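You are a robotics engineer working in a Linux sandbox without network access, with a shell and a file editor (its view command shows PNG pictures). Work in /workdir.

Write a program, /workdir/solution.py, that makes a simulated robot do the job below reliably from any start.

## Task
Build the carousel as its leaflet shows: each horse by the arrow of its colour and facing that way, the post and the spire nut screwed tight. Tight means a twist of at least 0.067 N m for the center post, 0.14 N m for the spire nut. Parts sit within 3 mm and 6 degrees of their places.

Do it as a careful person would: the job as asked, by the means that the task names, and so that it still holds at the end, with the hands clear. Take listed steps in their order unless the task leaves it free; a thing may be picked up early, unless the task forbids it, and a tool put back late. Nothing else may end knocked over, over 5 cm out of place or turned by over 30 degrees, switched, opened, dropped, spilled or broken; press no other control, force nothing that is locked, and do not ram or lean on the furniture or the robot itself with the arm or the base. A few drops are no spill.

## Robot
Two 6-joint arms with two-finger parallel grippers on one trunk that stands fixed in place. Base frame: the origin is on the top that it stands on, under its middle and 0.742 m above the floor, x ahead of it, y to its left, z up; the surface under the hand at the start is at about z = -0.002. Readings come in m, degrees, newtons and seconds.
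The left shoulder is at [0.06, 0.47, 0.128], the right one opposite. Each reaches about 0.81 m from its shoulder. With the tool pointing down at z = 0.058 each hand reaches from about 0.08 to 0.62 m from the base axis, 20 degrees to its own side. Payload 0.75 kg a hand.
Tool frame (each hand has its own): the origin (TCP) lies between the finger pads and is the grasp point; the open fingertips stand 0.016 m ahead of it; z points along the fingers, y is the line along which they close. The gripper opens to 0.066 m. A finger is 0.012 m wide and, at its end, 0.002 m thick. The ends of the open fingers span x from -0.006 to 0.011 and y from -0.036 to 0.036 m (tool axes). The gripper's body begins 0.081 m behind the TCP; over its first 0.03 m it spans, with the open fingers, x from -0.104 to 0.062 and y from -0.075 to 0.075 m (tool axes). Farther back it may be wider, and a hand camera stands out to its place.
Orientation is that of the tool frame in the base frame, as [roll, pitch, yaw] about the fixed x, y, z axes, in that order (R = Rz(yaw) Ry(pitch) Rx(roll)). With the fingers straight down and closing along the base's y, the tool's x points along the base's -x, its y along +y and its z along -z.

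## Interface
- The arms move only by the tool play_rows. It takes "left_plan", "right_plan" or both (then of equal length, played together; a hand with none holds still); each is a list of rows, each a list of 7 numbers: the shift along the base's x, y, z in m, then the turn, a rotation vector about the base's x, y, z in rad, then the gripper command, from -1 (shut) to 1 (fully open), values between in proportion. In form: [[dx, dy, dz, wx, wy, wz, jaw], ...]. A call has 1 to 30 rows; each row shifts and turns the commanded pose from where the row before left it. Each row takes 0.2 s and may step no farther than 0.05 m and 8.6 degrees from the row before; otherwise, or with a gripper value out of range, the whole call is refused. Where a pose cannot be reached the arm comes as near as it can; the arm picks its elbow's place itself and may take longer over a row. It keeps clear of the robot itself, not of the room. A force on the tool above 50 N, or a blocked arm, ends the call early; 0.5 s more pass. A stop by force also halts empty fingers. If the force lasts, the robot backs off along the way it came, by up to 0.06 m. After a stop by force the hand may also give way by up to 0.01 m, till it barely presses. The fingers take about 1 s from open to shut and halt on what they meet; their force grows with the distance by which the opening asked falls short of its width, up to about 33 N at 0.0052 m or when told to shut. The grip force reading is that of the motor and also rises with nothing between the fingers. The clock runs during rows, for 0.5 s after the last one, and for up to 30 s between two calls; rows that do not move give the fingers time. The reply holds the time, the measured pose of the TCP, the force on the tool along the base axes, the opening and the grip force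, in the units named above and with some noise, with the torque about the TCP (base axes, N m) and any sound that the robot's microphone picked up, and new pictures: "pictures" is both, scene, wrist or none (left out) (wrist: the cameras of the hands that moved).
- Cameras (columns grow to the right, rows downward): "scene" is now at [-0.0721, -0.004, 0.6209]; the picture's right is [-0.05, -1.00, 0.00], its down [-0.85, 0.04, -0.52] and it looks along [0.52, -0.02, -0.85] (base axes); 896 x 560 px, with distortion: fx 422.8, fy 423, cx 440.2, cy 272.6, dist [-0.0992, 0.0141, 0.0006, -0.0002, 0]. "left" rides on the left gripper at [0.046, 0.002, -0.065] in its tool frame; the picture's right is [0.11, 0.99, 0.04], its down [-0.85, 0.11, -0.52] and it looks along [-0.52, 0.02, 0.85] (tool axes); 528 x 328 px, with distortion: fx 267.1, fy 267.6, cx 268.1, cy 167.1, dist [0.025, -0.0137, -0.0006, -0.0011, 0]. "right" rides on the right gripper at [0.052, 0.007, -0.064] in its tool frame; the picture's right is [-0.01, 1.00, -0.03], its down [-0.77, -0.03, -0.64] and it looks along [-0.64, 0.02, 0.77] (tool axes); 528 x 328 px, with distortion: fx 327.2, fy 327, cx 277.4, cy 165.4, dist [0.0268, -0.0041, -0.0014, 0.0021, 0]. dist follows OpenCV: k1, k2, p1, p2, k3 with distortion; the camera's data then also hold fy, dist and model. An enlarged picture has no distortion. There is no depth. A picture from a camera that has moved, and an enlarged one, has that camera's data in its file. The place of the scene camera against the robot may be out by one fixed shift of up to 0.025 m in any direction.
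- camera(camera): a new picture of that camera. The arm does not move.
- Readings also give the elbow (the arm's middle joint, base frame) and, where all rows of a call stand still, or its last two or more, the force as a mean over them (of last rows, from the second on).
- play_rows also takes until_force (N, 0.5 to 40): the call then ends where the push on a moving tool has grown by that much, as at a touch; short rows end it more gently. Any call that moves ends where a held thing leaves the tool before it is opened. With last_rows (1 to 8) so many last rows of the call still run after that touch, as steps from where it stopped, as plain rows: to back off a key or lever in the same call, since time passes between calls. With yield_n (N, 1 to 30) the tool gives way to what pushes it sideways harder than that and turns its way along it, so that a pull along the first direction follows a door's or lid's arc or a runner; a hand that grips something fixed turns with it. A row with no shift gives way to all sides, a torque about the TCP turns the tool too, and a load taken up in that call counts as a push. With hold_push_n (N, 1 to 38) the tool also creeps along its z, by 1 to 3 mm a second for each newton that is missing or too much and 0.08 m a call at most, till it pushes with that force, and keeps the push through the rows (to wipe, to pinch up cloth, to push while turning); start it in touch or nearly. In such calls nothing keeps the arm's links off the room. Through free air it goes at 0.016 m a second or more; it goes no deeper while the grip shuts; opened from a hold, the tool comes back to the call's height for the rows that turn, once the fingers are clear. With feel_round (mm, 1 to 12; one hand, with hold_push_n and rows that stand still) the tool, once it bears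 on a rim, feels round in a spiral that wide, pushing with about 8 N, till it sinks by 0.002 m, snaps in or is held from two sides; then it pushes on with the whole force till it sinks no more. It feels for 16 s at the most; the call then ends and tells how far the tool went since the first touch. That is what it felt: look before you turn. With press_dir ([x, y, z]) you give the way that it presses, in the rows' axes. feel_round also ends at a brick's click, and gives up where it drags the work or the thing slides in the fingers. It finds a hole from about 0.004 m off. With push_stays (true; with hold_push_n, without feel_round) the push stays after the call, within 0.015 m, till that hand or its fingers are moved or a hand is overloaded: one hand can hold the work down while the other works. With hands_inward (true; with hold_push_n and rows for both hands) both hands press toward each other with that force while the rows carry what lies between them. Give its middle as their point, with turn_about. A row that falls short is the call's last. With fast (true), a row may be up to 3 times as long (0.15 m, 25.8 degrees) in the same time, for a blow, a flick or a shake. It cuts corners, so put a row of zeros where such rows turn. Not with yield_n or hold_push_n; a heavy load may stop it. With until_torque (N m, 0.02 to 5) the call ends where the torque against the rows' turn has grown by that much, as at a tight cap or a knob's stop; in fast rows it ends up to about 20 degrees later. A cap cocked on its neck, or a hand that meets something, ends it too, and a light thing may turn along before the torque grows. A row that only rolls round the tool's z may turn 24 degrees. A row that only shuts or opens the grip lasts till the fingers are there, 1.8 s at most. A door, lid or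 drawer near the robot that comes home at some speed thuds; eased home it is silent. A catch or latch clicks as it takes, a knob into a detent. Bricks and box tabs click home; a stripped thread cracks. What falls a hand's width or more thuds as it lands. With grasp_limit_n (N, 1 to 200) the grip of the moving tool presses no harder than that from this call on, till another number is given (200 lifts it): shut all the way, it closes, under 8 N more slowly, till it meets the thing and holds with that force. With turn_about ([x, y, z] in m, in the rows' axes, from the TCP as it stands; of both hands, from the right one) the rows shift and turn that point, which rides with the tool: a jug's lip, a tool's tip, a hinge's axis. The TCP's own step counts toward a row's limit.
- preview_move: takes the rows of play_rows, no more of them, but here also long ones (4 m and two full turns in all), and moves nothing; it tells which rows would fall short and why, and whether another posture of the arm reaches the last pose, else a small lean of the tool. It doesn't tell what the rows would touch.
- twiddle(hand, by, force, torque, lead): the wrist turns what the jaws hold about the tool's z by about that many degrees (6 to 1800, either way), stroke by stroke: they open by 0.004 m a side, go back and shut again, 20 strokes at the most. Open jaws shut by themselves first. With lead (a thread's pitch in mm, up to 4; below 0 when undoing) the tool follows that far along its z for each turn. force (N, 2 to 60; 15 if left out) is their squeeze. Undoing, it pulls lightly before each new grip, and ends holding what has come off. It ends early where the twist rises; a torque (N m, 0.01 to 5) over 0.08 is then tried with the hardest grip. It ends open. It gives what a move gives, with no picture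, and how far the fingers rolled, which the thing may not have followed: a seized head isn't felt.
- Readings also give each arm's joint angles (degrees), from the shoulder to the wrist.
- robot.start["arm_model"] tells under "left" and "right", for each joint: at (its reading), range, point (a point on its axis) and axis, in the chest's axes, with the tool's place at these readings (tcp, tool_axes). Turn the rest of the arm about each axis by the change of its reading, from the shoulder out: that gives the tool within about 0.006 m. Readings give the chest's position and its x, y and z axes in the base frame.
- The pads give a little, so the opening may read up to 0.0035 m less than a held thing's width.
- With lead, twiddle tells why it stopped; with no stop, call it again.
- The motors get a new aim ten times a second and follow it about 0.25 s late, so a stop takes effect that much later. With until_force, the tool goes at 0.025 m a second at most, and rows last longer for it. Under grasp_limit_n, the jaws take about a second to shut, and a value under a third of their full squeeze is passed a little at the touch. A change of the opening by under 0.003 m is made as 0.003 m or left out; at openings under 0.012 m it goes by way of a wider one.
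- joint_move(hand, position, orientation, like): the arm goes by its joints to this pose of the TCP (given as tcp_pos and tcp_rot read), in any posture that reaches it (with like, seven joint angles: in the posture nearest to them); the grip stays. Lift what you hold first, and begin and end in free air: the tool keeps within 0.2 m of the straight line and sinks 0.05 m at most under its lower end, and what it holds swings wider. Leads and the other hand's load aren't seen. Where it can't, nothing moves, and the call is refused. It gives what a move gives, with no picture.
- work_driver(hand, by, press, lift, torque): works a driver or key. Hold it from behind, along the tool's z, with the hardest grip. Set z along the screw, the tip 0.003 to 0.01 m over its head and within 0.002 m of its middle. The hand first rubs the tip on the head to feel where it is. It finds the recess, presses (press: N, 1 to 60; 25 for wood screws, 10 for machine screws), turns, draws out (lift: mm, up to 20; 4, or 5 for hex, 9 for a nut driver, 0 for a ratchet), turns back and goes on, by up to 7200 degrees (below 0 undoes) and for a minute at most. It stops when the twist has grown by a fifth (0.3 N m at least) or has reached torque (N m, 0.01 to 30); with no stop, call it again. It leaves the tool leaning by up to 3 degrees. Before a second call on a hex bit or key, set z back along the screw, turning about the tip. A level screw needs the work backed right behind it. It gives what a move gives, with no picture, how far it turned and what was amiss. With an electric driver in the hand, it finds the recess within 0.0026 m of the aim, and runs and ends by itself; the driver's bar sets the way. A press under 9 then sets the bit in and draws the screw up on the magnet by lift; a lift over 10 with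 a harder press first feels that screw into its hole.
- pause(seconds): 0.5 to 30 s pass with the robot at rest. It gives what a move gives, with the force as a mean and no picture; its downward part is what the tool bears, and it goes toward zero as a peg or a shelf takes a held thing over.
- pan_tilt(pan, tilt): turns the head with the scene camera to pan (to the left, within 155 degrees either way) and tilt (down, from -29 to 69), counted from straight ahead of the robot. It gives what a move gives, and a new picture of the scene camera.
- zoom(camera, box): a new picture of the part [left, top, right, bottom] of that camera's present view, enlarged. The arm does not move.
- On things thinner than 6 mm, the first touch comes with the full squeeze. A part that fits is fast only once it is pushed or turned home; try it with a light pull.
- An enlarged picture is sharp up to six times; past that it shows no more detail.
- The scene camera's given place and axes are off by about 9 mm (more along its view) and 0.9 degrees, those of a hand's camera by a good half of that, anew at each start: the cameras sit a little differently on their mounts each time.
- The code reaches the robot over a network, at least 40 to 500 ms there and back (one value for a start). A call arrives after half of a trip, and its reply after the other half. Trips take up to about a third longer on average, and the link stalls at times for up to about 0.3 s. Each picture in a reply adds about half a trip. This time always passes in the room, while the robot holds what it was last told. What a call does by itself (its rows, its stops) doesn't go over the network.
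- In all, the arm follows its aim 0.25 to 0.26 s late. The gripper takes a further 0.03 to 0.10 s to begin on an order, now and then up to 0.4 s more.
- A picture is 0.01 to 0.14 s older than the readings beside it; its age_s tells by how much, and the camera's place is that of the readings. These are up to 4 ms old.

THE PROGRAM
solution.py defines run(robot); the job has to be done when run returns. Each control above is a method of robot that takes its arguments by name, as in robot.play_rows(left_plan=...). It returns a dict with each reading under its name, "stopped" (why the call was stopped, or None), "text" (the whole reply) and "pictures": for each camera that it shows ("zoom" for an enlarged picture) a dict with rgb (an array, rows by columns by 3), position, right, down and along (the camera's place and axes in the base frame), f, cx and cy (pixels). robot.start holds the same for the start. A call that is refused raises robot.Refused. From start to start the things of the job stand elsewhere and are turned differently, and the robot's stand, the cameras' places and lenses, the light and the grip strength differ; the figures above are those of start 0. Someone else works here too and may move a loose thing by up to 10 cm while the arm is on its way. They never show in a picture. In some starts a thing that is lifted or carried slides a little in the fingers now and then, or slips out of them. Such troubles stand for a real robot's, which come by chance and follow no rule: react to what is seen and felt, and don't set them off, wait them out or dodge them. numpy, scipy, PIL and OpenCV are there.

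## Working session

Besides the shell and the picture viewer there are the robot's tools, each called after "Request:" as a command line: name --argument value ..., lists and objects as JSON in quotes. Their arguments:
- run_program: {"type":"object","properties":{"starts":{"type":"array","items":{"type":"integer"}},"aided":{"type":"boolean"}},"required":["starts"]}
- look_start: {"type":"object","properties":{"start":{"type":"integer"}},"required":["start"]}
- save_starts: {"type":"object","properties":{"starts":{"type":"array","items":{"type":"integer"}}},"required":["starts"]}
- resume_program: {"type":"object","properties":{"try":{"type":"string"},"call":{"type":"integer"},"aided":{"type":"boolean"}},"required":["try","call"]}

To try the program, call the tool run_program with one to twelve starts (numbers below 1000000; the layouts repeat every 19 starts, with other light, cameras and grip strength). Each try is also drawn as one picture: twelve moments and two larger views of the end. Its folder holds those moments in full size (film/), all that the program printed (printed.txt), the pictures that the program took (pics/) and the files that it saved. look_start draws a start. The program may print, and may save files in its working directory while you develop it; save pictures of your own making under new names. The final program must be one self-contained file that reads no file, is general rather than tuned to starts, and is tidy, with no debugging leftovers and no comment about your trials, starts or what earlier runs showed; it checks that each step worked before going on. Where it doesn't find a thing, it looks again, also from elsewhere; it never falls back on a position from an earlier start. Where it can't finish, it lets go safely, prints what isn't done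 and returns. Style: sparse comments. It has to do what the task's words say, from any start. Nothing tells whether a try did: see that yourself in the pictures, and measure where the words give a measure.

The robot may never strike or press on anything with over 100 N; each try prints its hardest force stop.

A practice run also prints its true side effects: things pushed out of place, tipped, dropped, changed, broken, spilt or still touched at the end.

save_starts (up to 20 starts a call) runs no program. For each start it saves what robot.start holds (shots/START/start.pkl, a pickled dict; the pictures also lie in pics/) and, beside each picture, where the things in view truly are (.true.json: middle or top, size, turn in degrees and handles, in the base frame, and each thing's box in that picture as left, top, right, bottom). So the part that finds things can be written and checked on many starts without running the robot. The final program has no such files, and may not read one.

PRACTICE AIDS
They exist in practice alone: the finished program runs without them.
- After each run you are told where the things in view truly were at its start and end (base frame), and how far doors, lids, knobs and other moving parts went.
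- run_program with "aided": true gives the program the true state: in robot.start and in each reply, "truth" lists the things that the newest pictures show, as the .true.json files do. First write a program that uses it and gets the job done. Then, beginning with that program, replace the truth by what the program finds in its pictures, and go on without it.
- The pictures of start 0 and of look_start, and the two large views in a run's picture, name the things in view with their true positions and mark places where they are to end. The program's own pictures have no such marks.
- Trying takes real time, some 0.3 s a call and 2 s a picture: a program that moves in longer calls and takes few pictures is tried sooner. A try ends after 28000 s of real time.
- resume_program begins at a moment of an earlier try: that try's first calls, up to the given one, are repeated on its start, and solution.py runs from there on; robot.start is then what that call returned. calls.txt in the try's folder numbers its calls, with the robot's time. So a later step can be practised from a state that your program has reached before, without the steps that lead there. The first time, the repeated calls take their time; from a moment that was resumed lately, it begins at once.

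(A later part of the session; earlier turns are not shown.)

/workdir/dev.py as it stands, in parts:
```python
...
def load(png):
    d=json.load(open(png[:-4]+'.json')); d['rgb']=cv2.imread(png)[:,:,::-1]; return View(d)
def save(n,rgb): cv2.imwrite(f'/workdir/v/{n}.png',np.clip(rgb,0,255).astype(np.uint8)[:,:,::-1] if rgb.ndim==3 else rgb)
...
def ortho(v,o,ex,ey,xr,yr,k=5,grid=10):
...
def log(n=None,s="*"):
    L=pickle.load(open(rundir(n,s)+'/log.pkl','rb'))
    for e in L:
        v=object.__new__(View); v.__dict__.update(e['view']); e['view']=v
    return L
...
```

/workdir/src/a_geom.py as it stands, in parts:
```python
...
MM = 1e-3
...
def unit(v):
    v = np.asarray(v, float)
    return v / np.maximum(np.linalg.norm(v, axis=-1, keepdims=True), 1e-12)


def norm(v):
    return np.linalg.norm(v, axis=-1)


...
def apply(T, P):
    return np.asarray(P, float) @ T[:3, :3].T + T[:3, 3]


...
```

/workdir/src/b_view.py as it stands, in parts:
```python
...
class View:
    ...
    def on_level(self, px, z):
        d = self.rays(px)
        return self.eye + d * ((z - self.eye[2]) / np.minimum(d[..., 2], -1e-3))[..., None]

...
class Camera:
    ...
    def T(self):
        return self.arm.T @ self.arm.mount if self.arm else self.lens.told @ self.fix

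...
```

View /workdir/v/a.png

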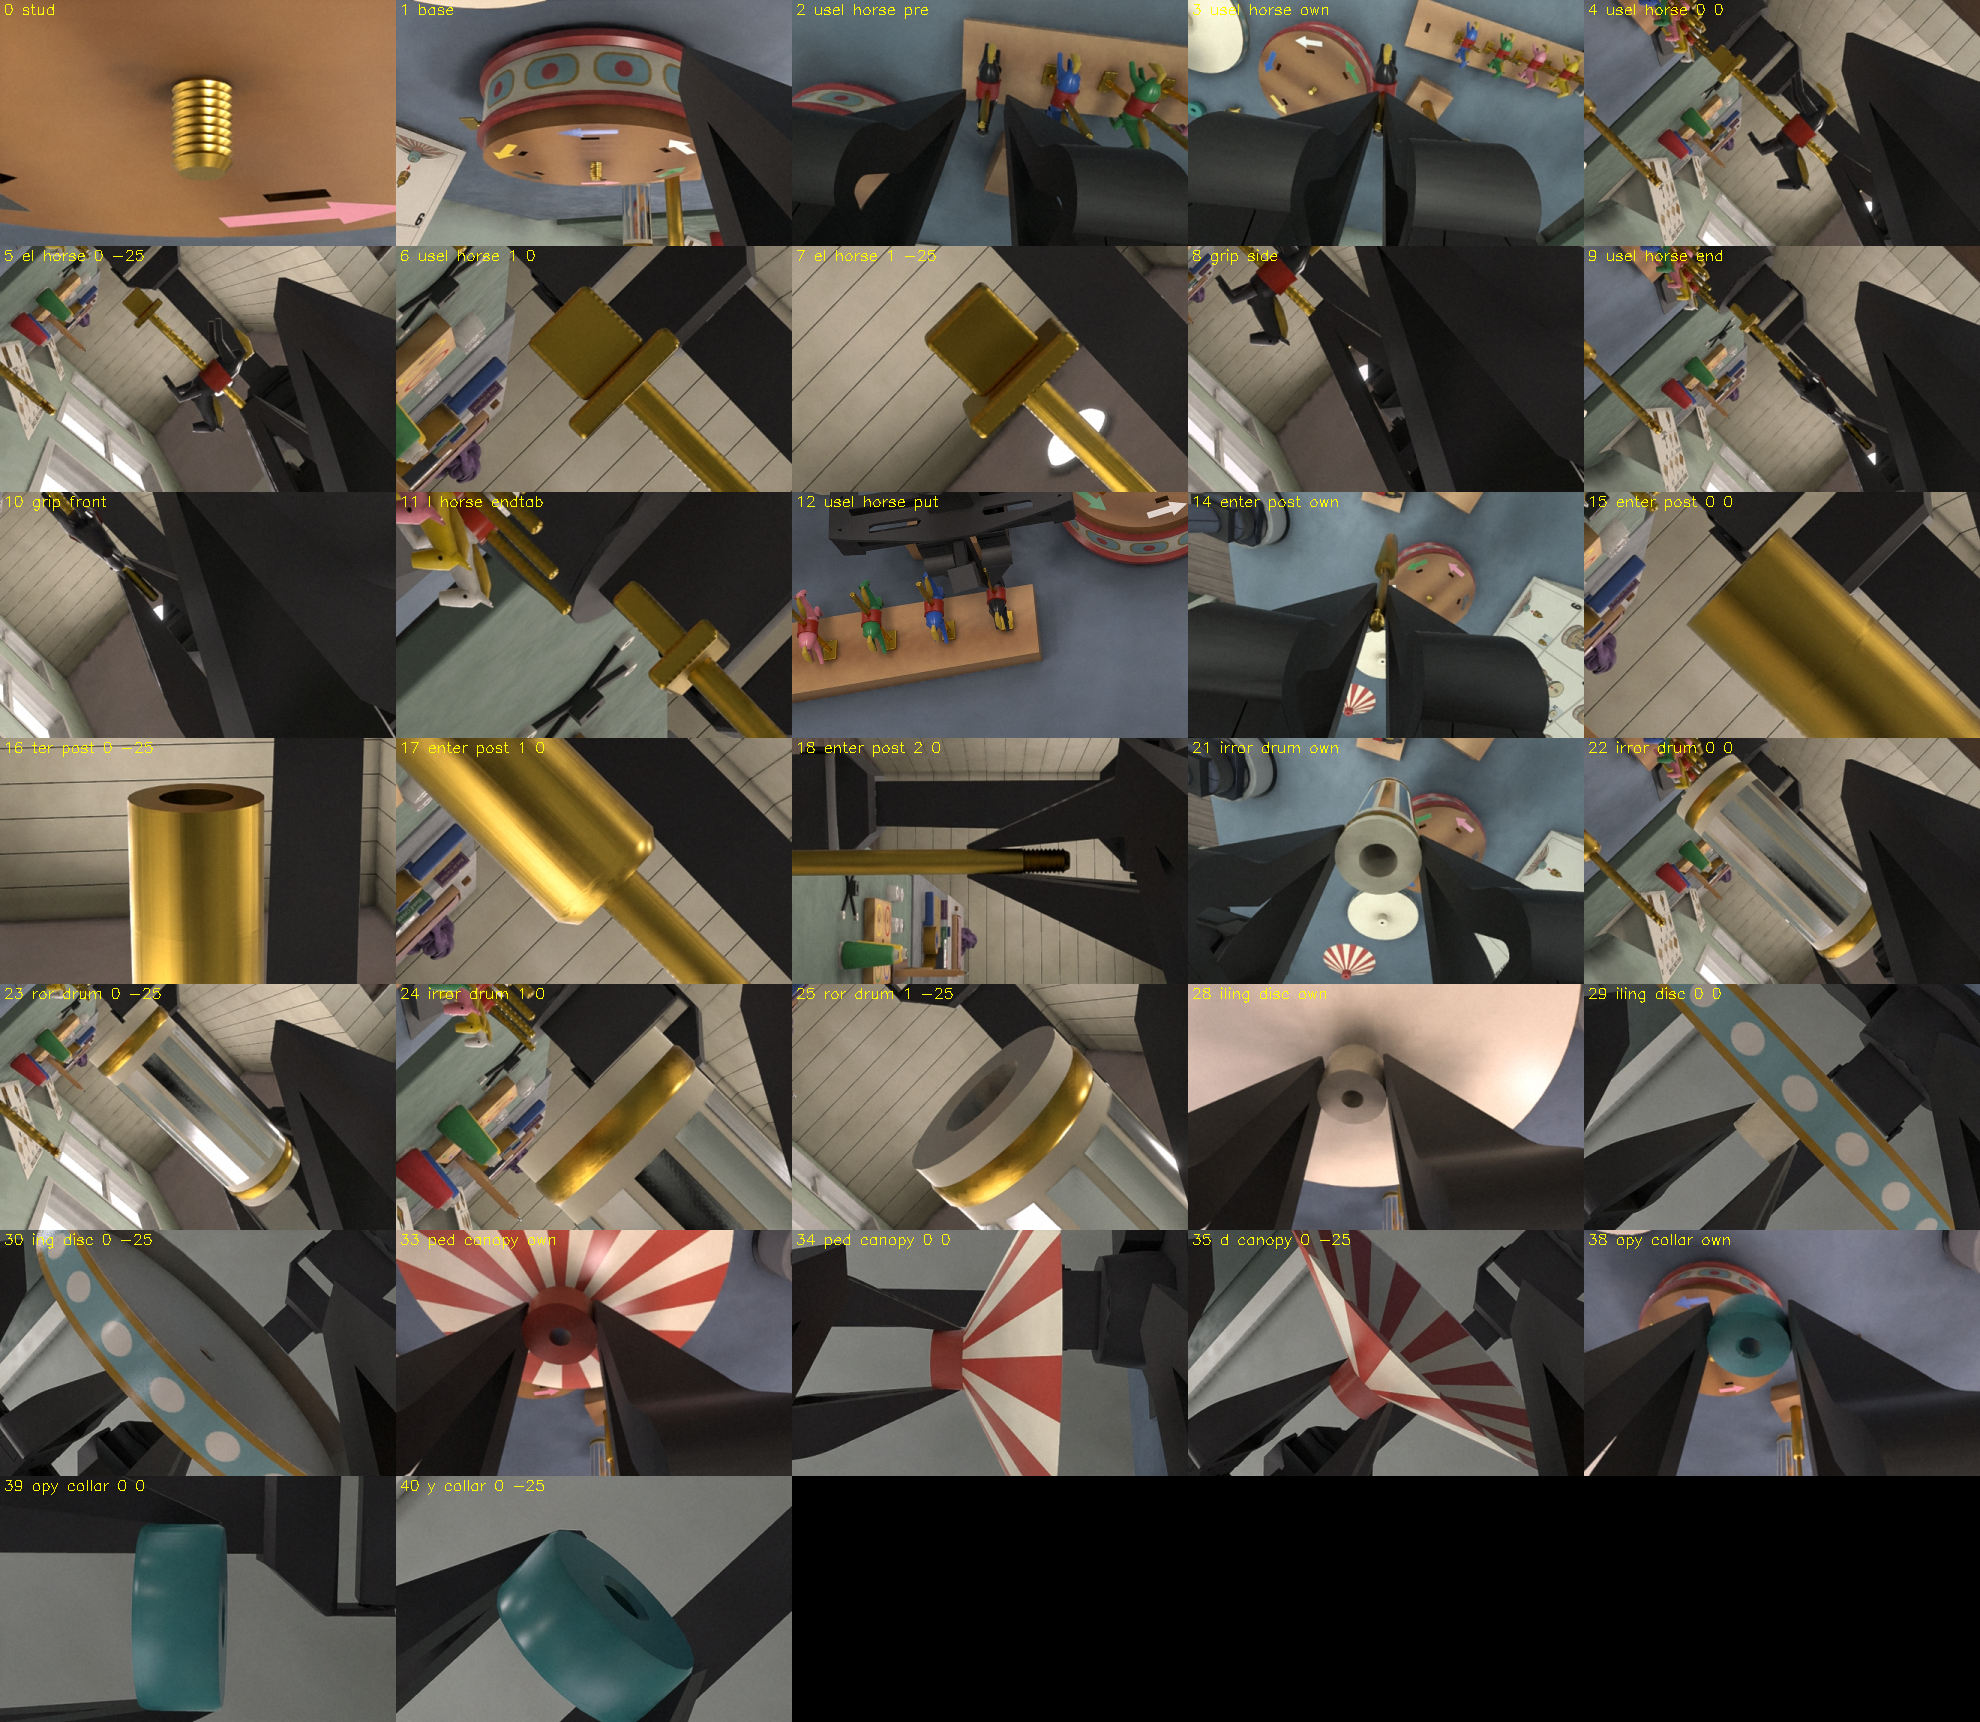

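```bash
cd /workdir && cat >> dev.py <<'E'
def side(e,xr,yr,k,g=10,ex=None,o=None):
    v=e['view']; T=e.get('T',e.get('tool')); o=T[:3,3] if o is None else o; s=e['mm']/MM; z=T[:3,2]*np.sign(T[2,2])
    ex=unit(np.cross(z,v.eye-o)) if ex is None else ex
    return ortho(v,o,ex*s,z*s,xr,yr,k,g)
def hs(*ims):
    h=max(i.shape[0] for i in ims); return np.hstack([np.pad(i,((0,h-i.shape[0]),(0,4),(0,0))) for i in ims])
def vs(*ims):
    w=max(i.shape[1] for i in ims); return np.vstack([np.pad(i,((0,4),(0,w-i.shape[1]),(0,0))) for i in ims])
E
cat > t.py <<'E'
from dev import *
L=log(13); print(L[0]['mm'])
g=lambda im:(255*(im/255)**.6).astype(np.uint8)
save('a',hs(g(side(L[4],(-35,35),(-52,62),10,5)),vs(side(L[6],(-12,12),(-52,-28),24,2),side(L[11],(-12,12),(-52,-28),24,2)),vs(side(L[0],(-12,12),(-4,16),24,2),g(side(L[9],(-30,30),(-52,60),6,5)))))
E
python3 t.py
```

```text
0.0010289744722524966
```

View /workdir/v/a.png

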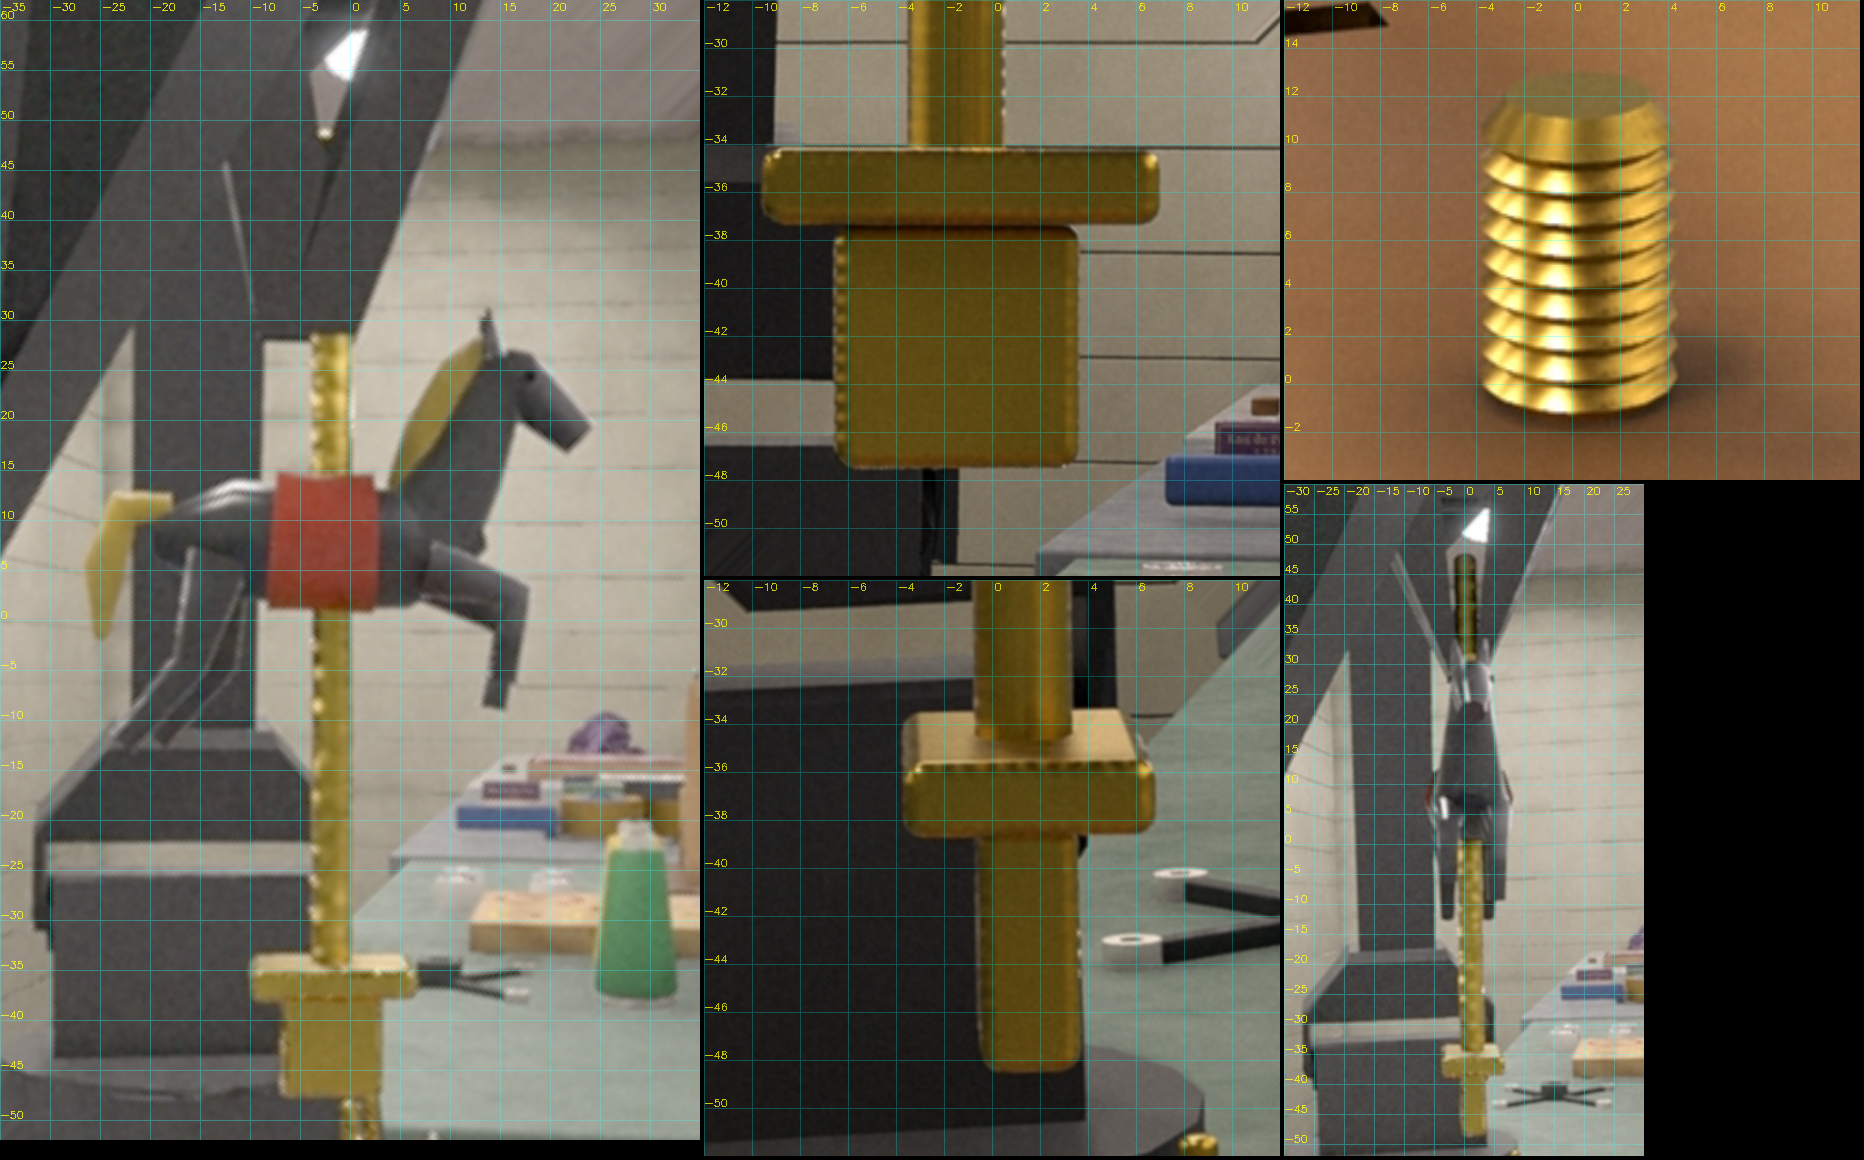

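```bash
cd /workdir && cat > t.py <<'E'
from dev import *
L=log(13)
g=lambda im:(255*(im/255)**.6).astype(np.uint8)
def flat(e,z,r,k,gr=2):
    T=e['T']; s=e['mm']/MM; return ortho(e['view'],apply(T,Z*z*e['mm']),X*s,Y*s,(-r,r),(-r,r),k,gr)
save('a',g(vs(hs(side(L[15],(-12,12),(-92,-72),16,2),side(L[16],(-12,12),(-92,-72),16,2),side(L[17],(-12,12),(4,24),16,2),side(L[18],(-12,12),(68,90),16,2),flat(L[21],51.6,22,8,5)),
 hs(side(L[22],(-24,24),(-56,56),6,5),vs(side(L[24],(-24,24),(-56,-30),12,2),side(L[25],(-24,24),(-60,-34),12,2)),vs(side(L[39],(-20,20),(-10,10),14,2),side(L[40],(-20,20),(-14,10),14,2)),vs(flat(L[28],17,14,12),flat(L[33],22,14,12))),
 hs(side(L[29],(-40,40),(-24,24),8,5),side(L[34],(-40,40),(-26,26),8,5),flat(L[38],6.2,17,12)))))
E
python3 t.py
```

```text
(no output)
```

View /workdir/v/a.png

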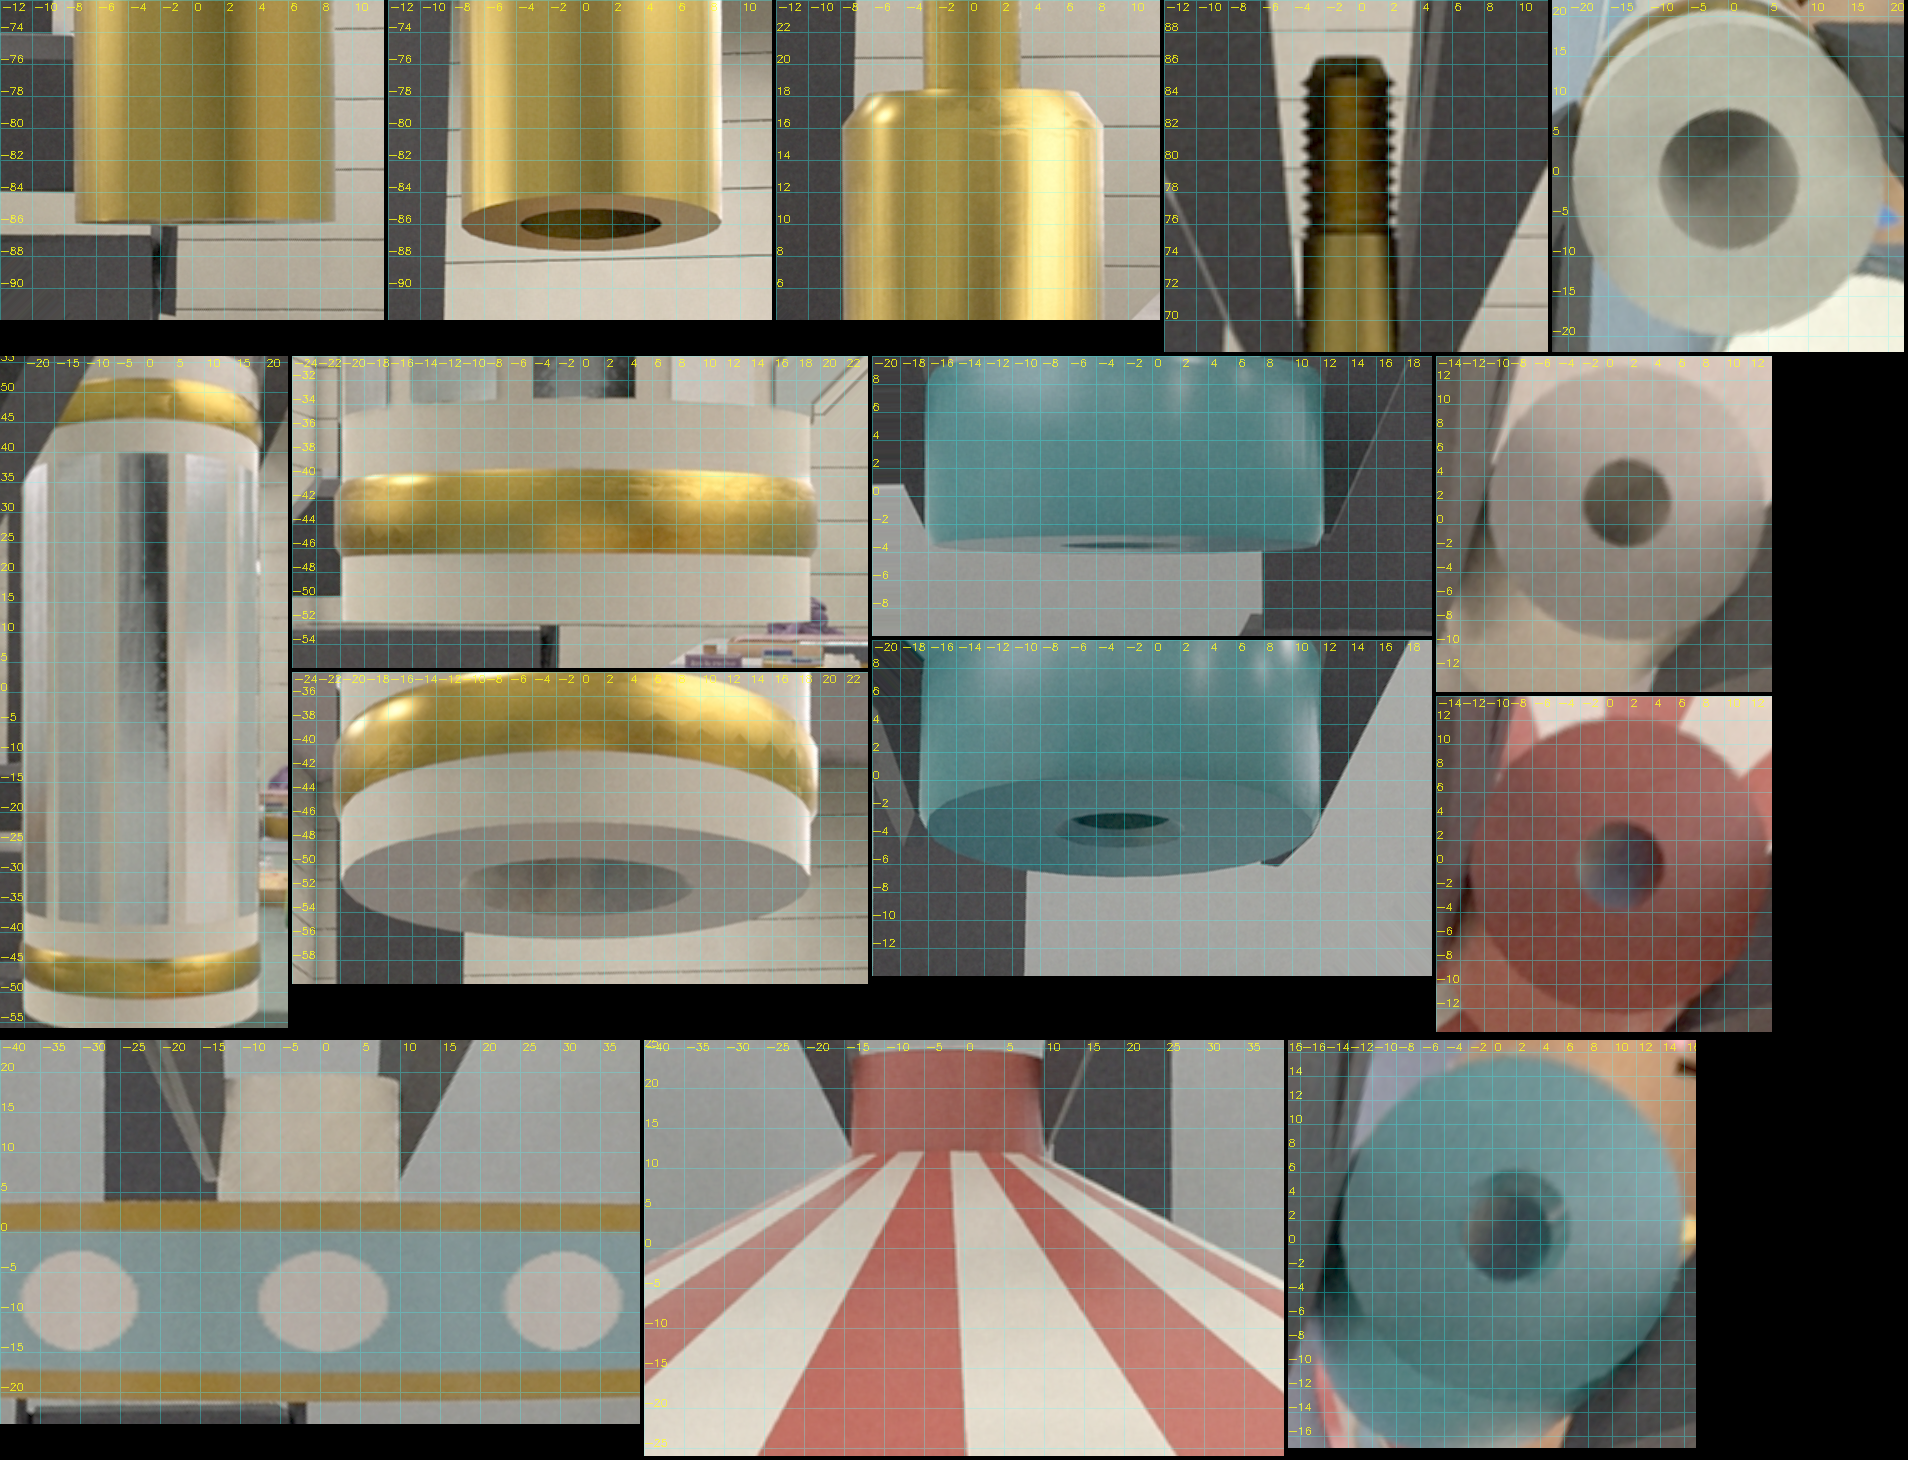

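```bash
cd /workdir && cat > t.py <<'E'
from dev import *
L=log(13)
g=lambda im:(255*(im/255)**.6).astype(np.uint8)
v=load('runs/002_start12/pics/009_zoom.png'); k=896/620
a=v.on_level(np.array([1386-1240,1046-774])*k,.007); t=v.on_level(np.array([1533-1240,1077-774])*k,.0012)
print(a,t,norm(t-a)*1000,norm(a-v.eye),norm(np.array([.445,-.113,.004])-v.eye))
z=unit(t-a); ex=unit(np.cross(z,v.eye-a))
S=log(9,0); 
save('a',g(vs(hs(ortho(v,a,ex,z,(-16,16),(-6,42),16,2),side(L[1],(-100,100),(-85,35),6,10)),hs(S[0]['view'].rgb,S[1]['view'].rgb),log(9,27)[1]['view'].rgb[100:400])))
E
python3 t.py
```

```text
[ 0.44 -0.12  0.01] [ 0.43 -0.15  0.  ] 37.11402177785832 0.8085219781272228 0.8143817348148226
```

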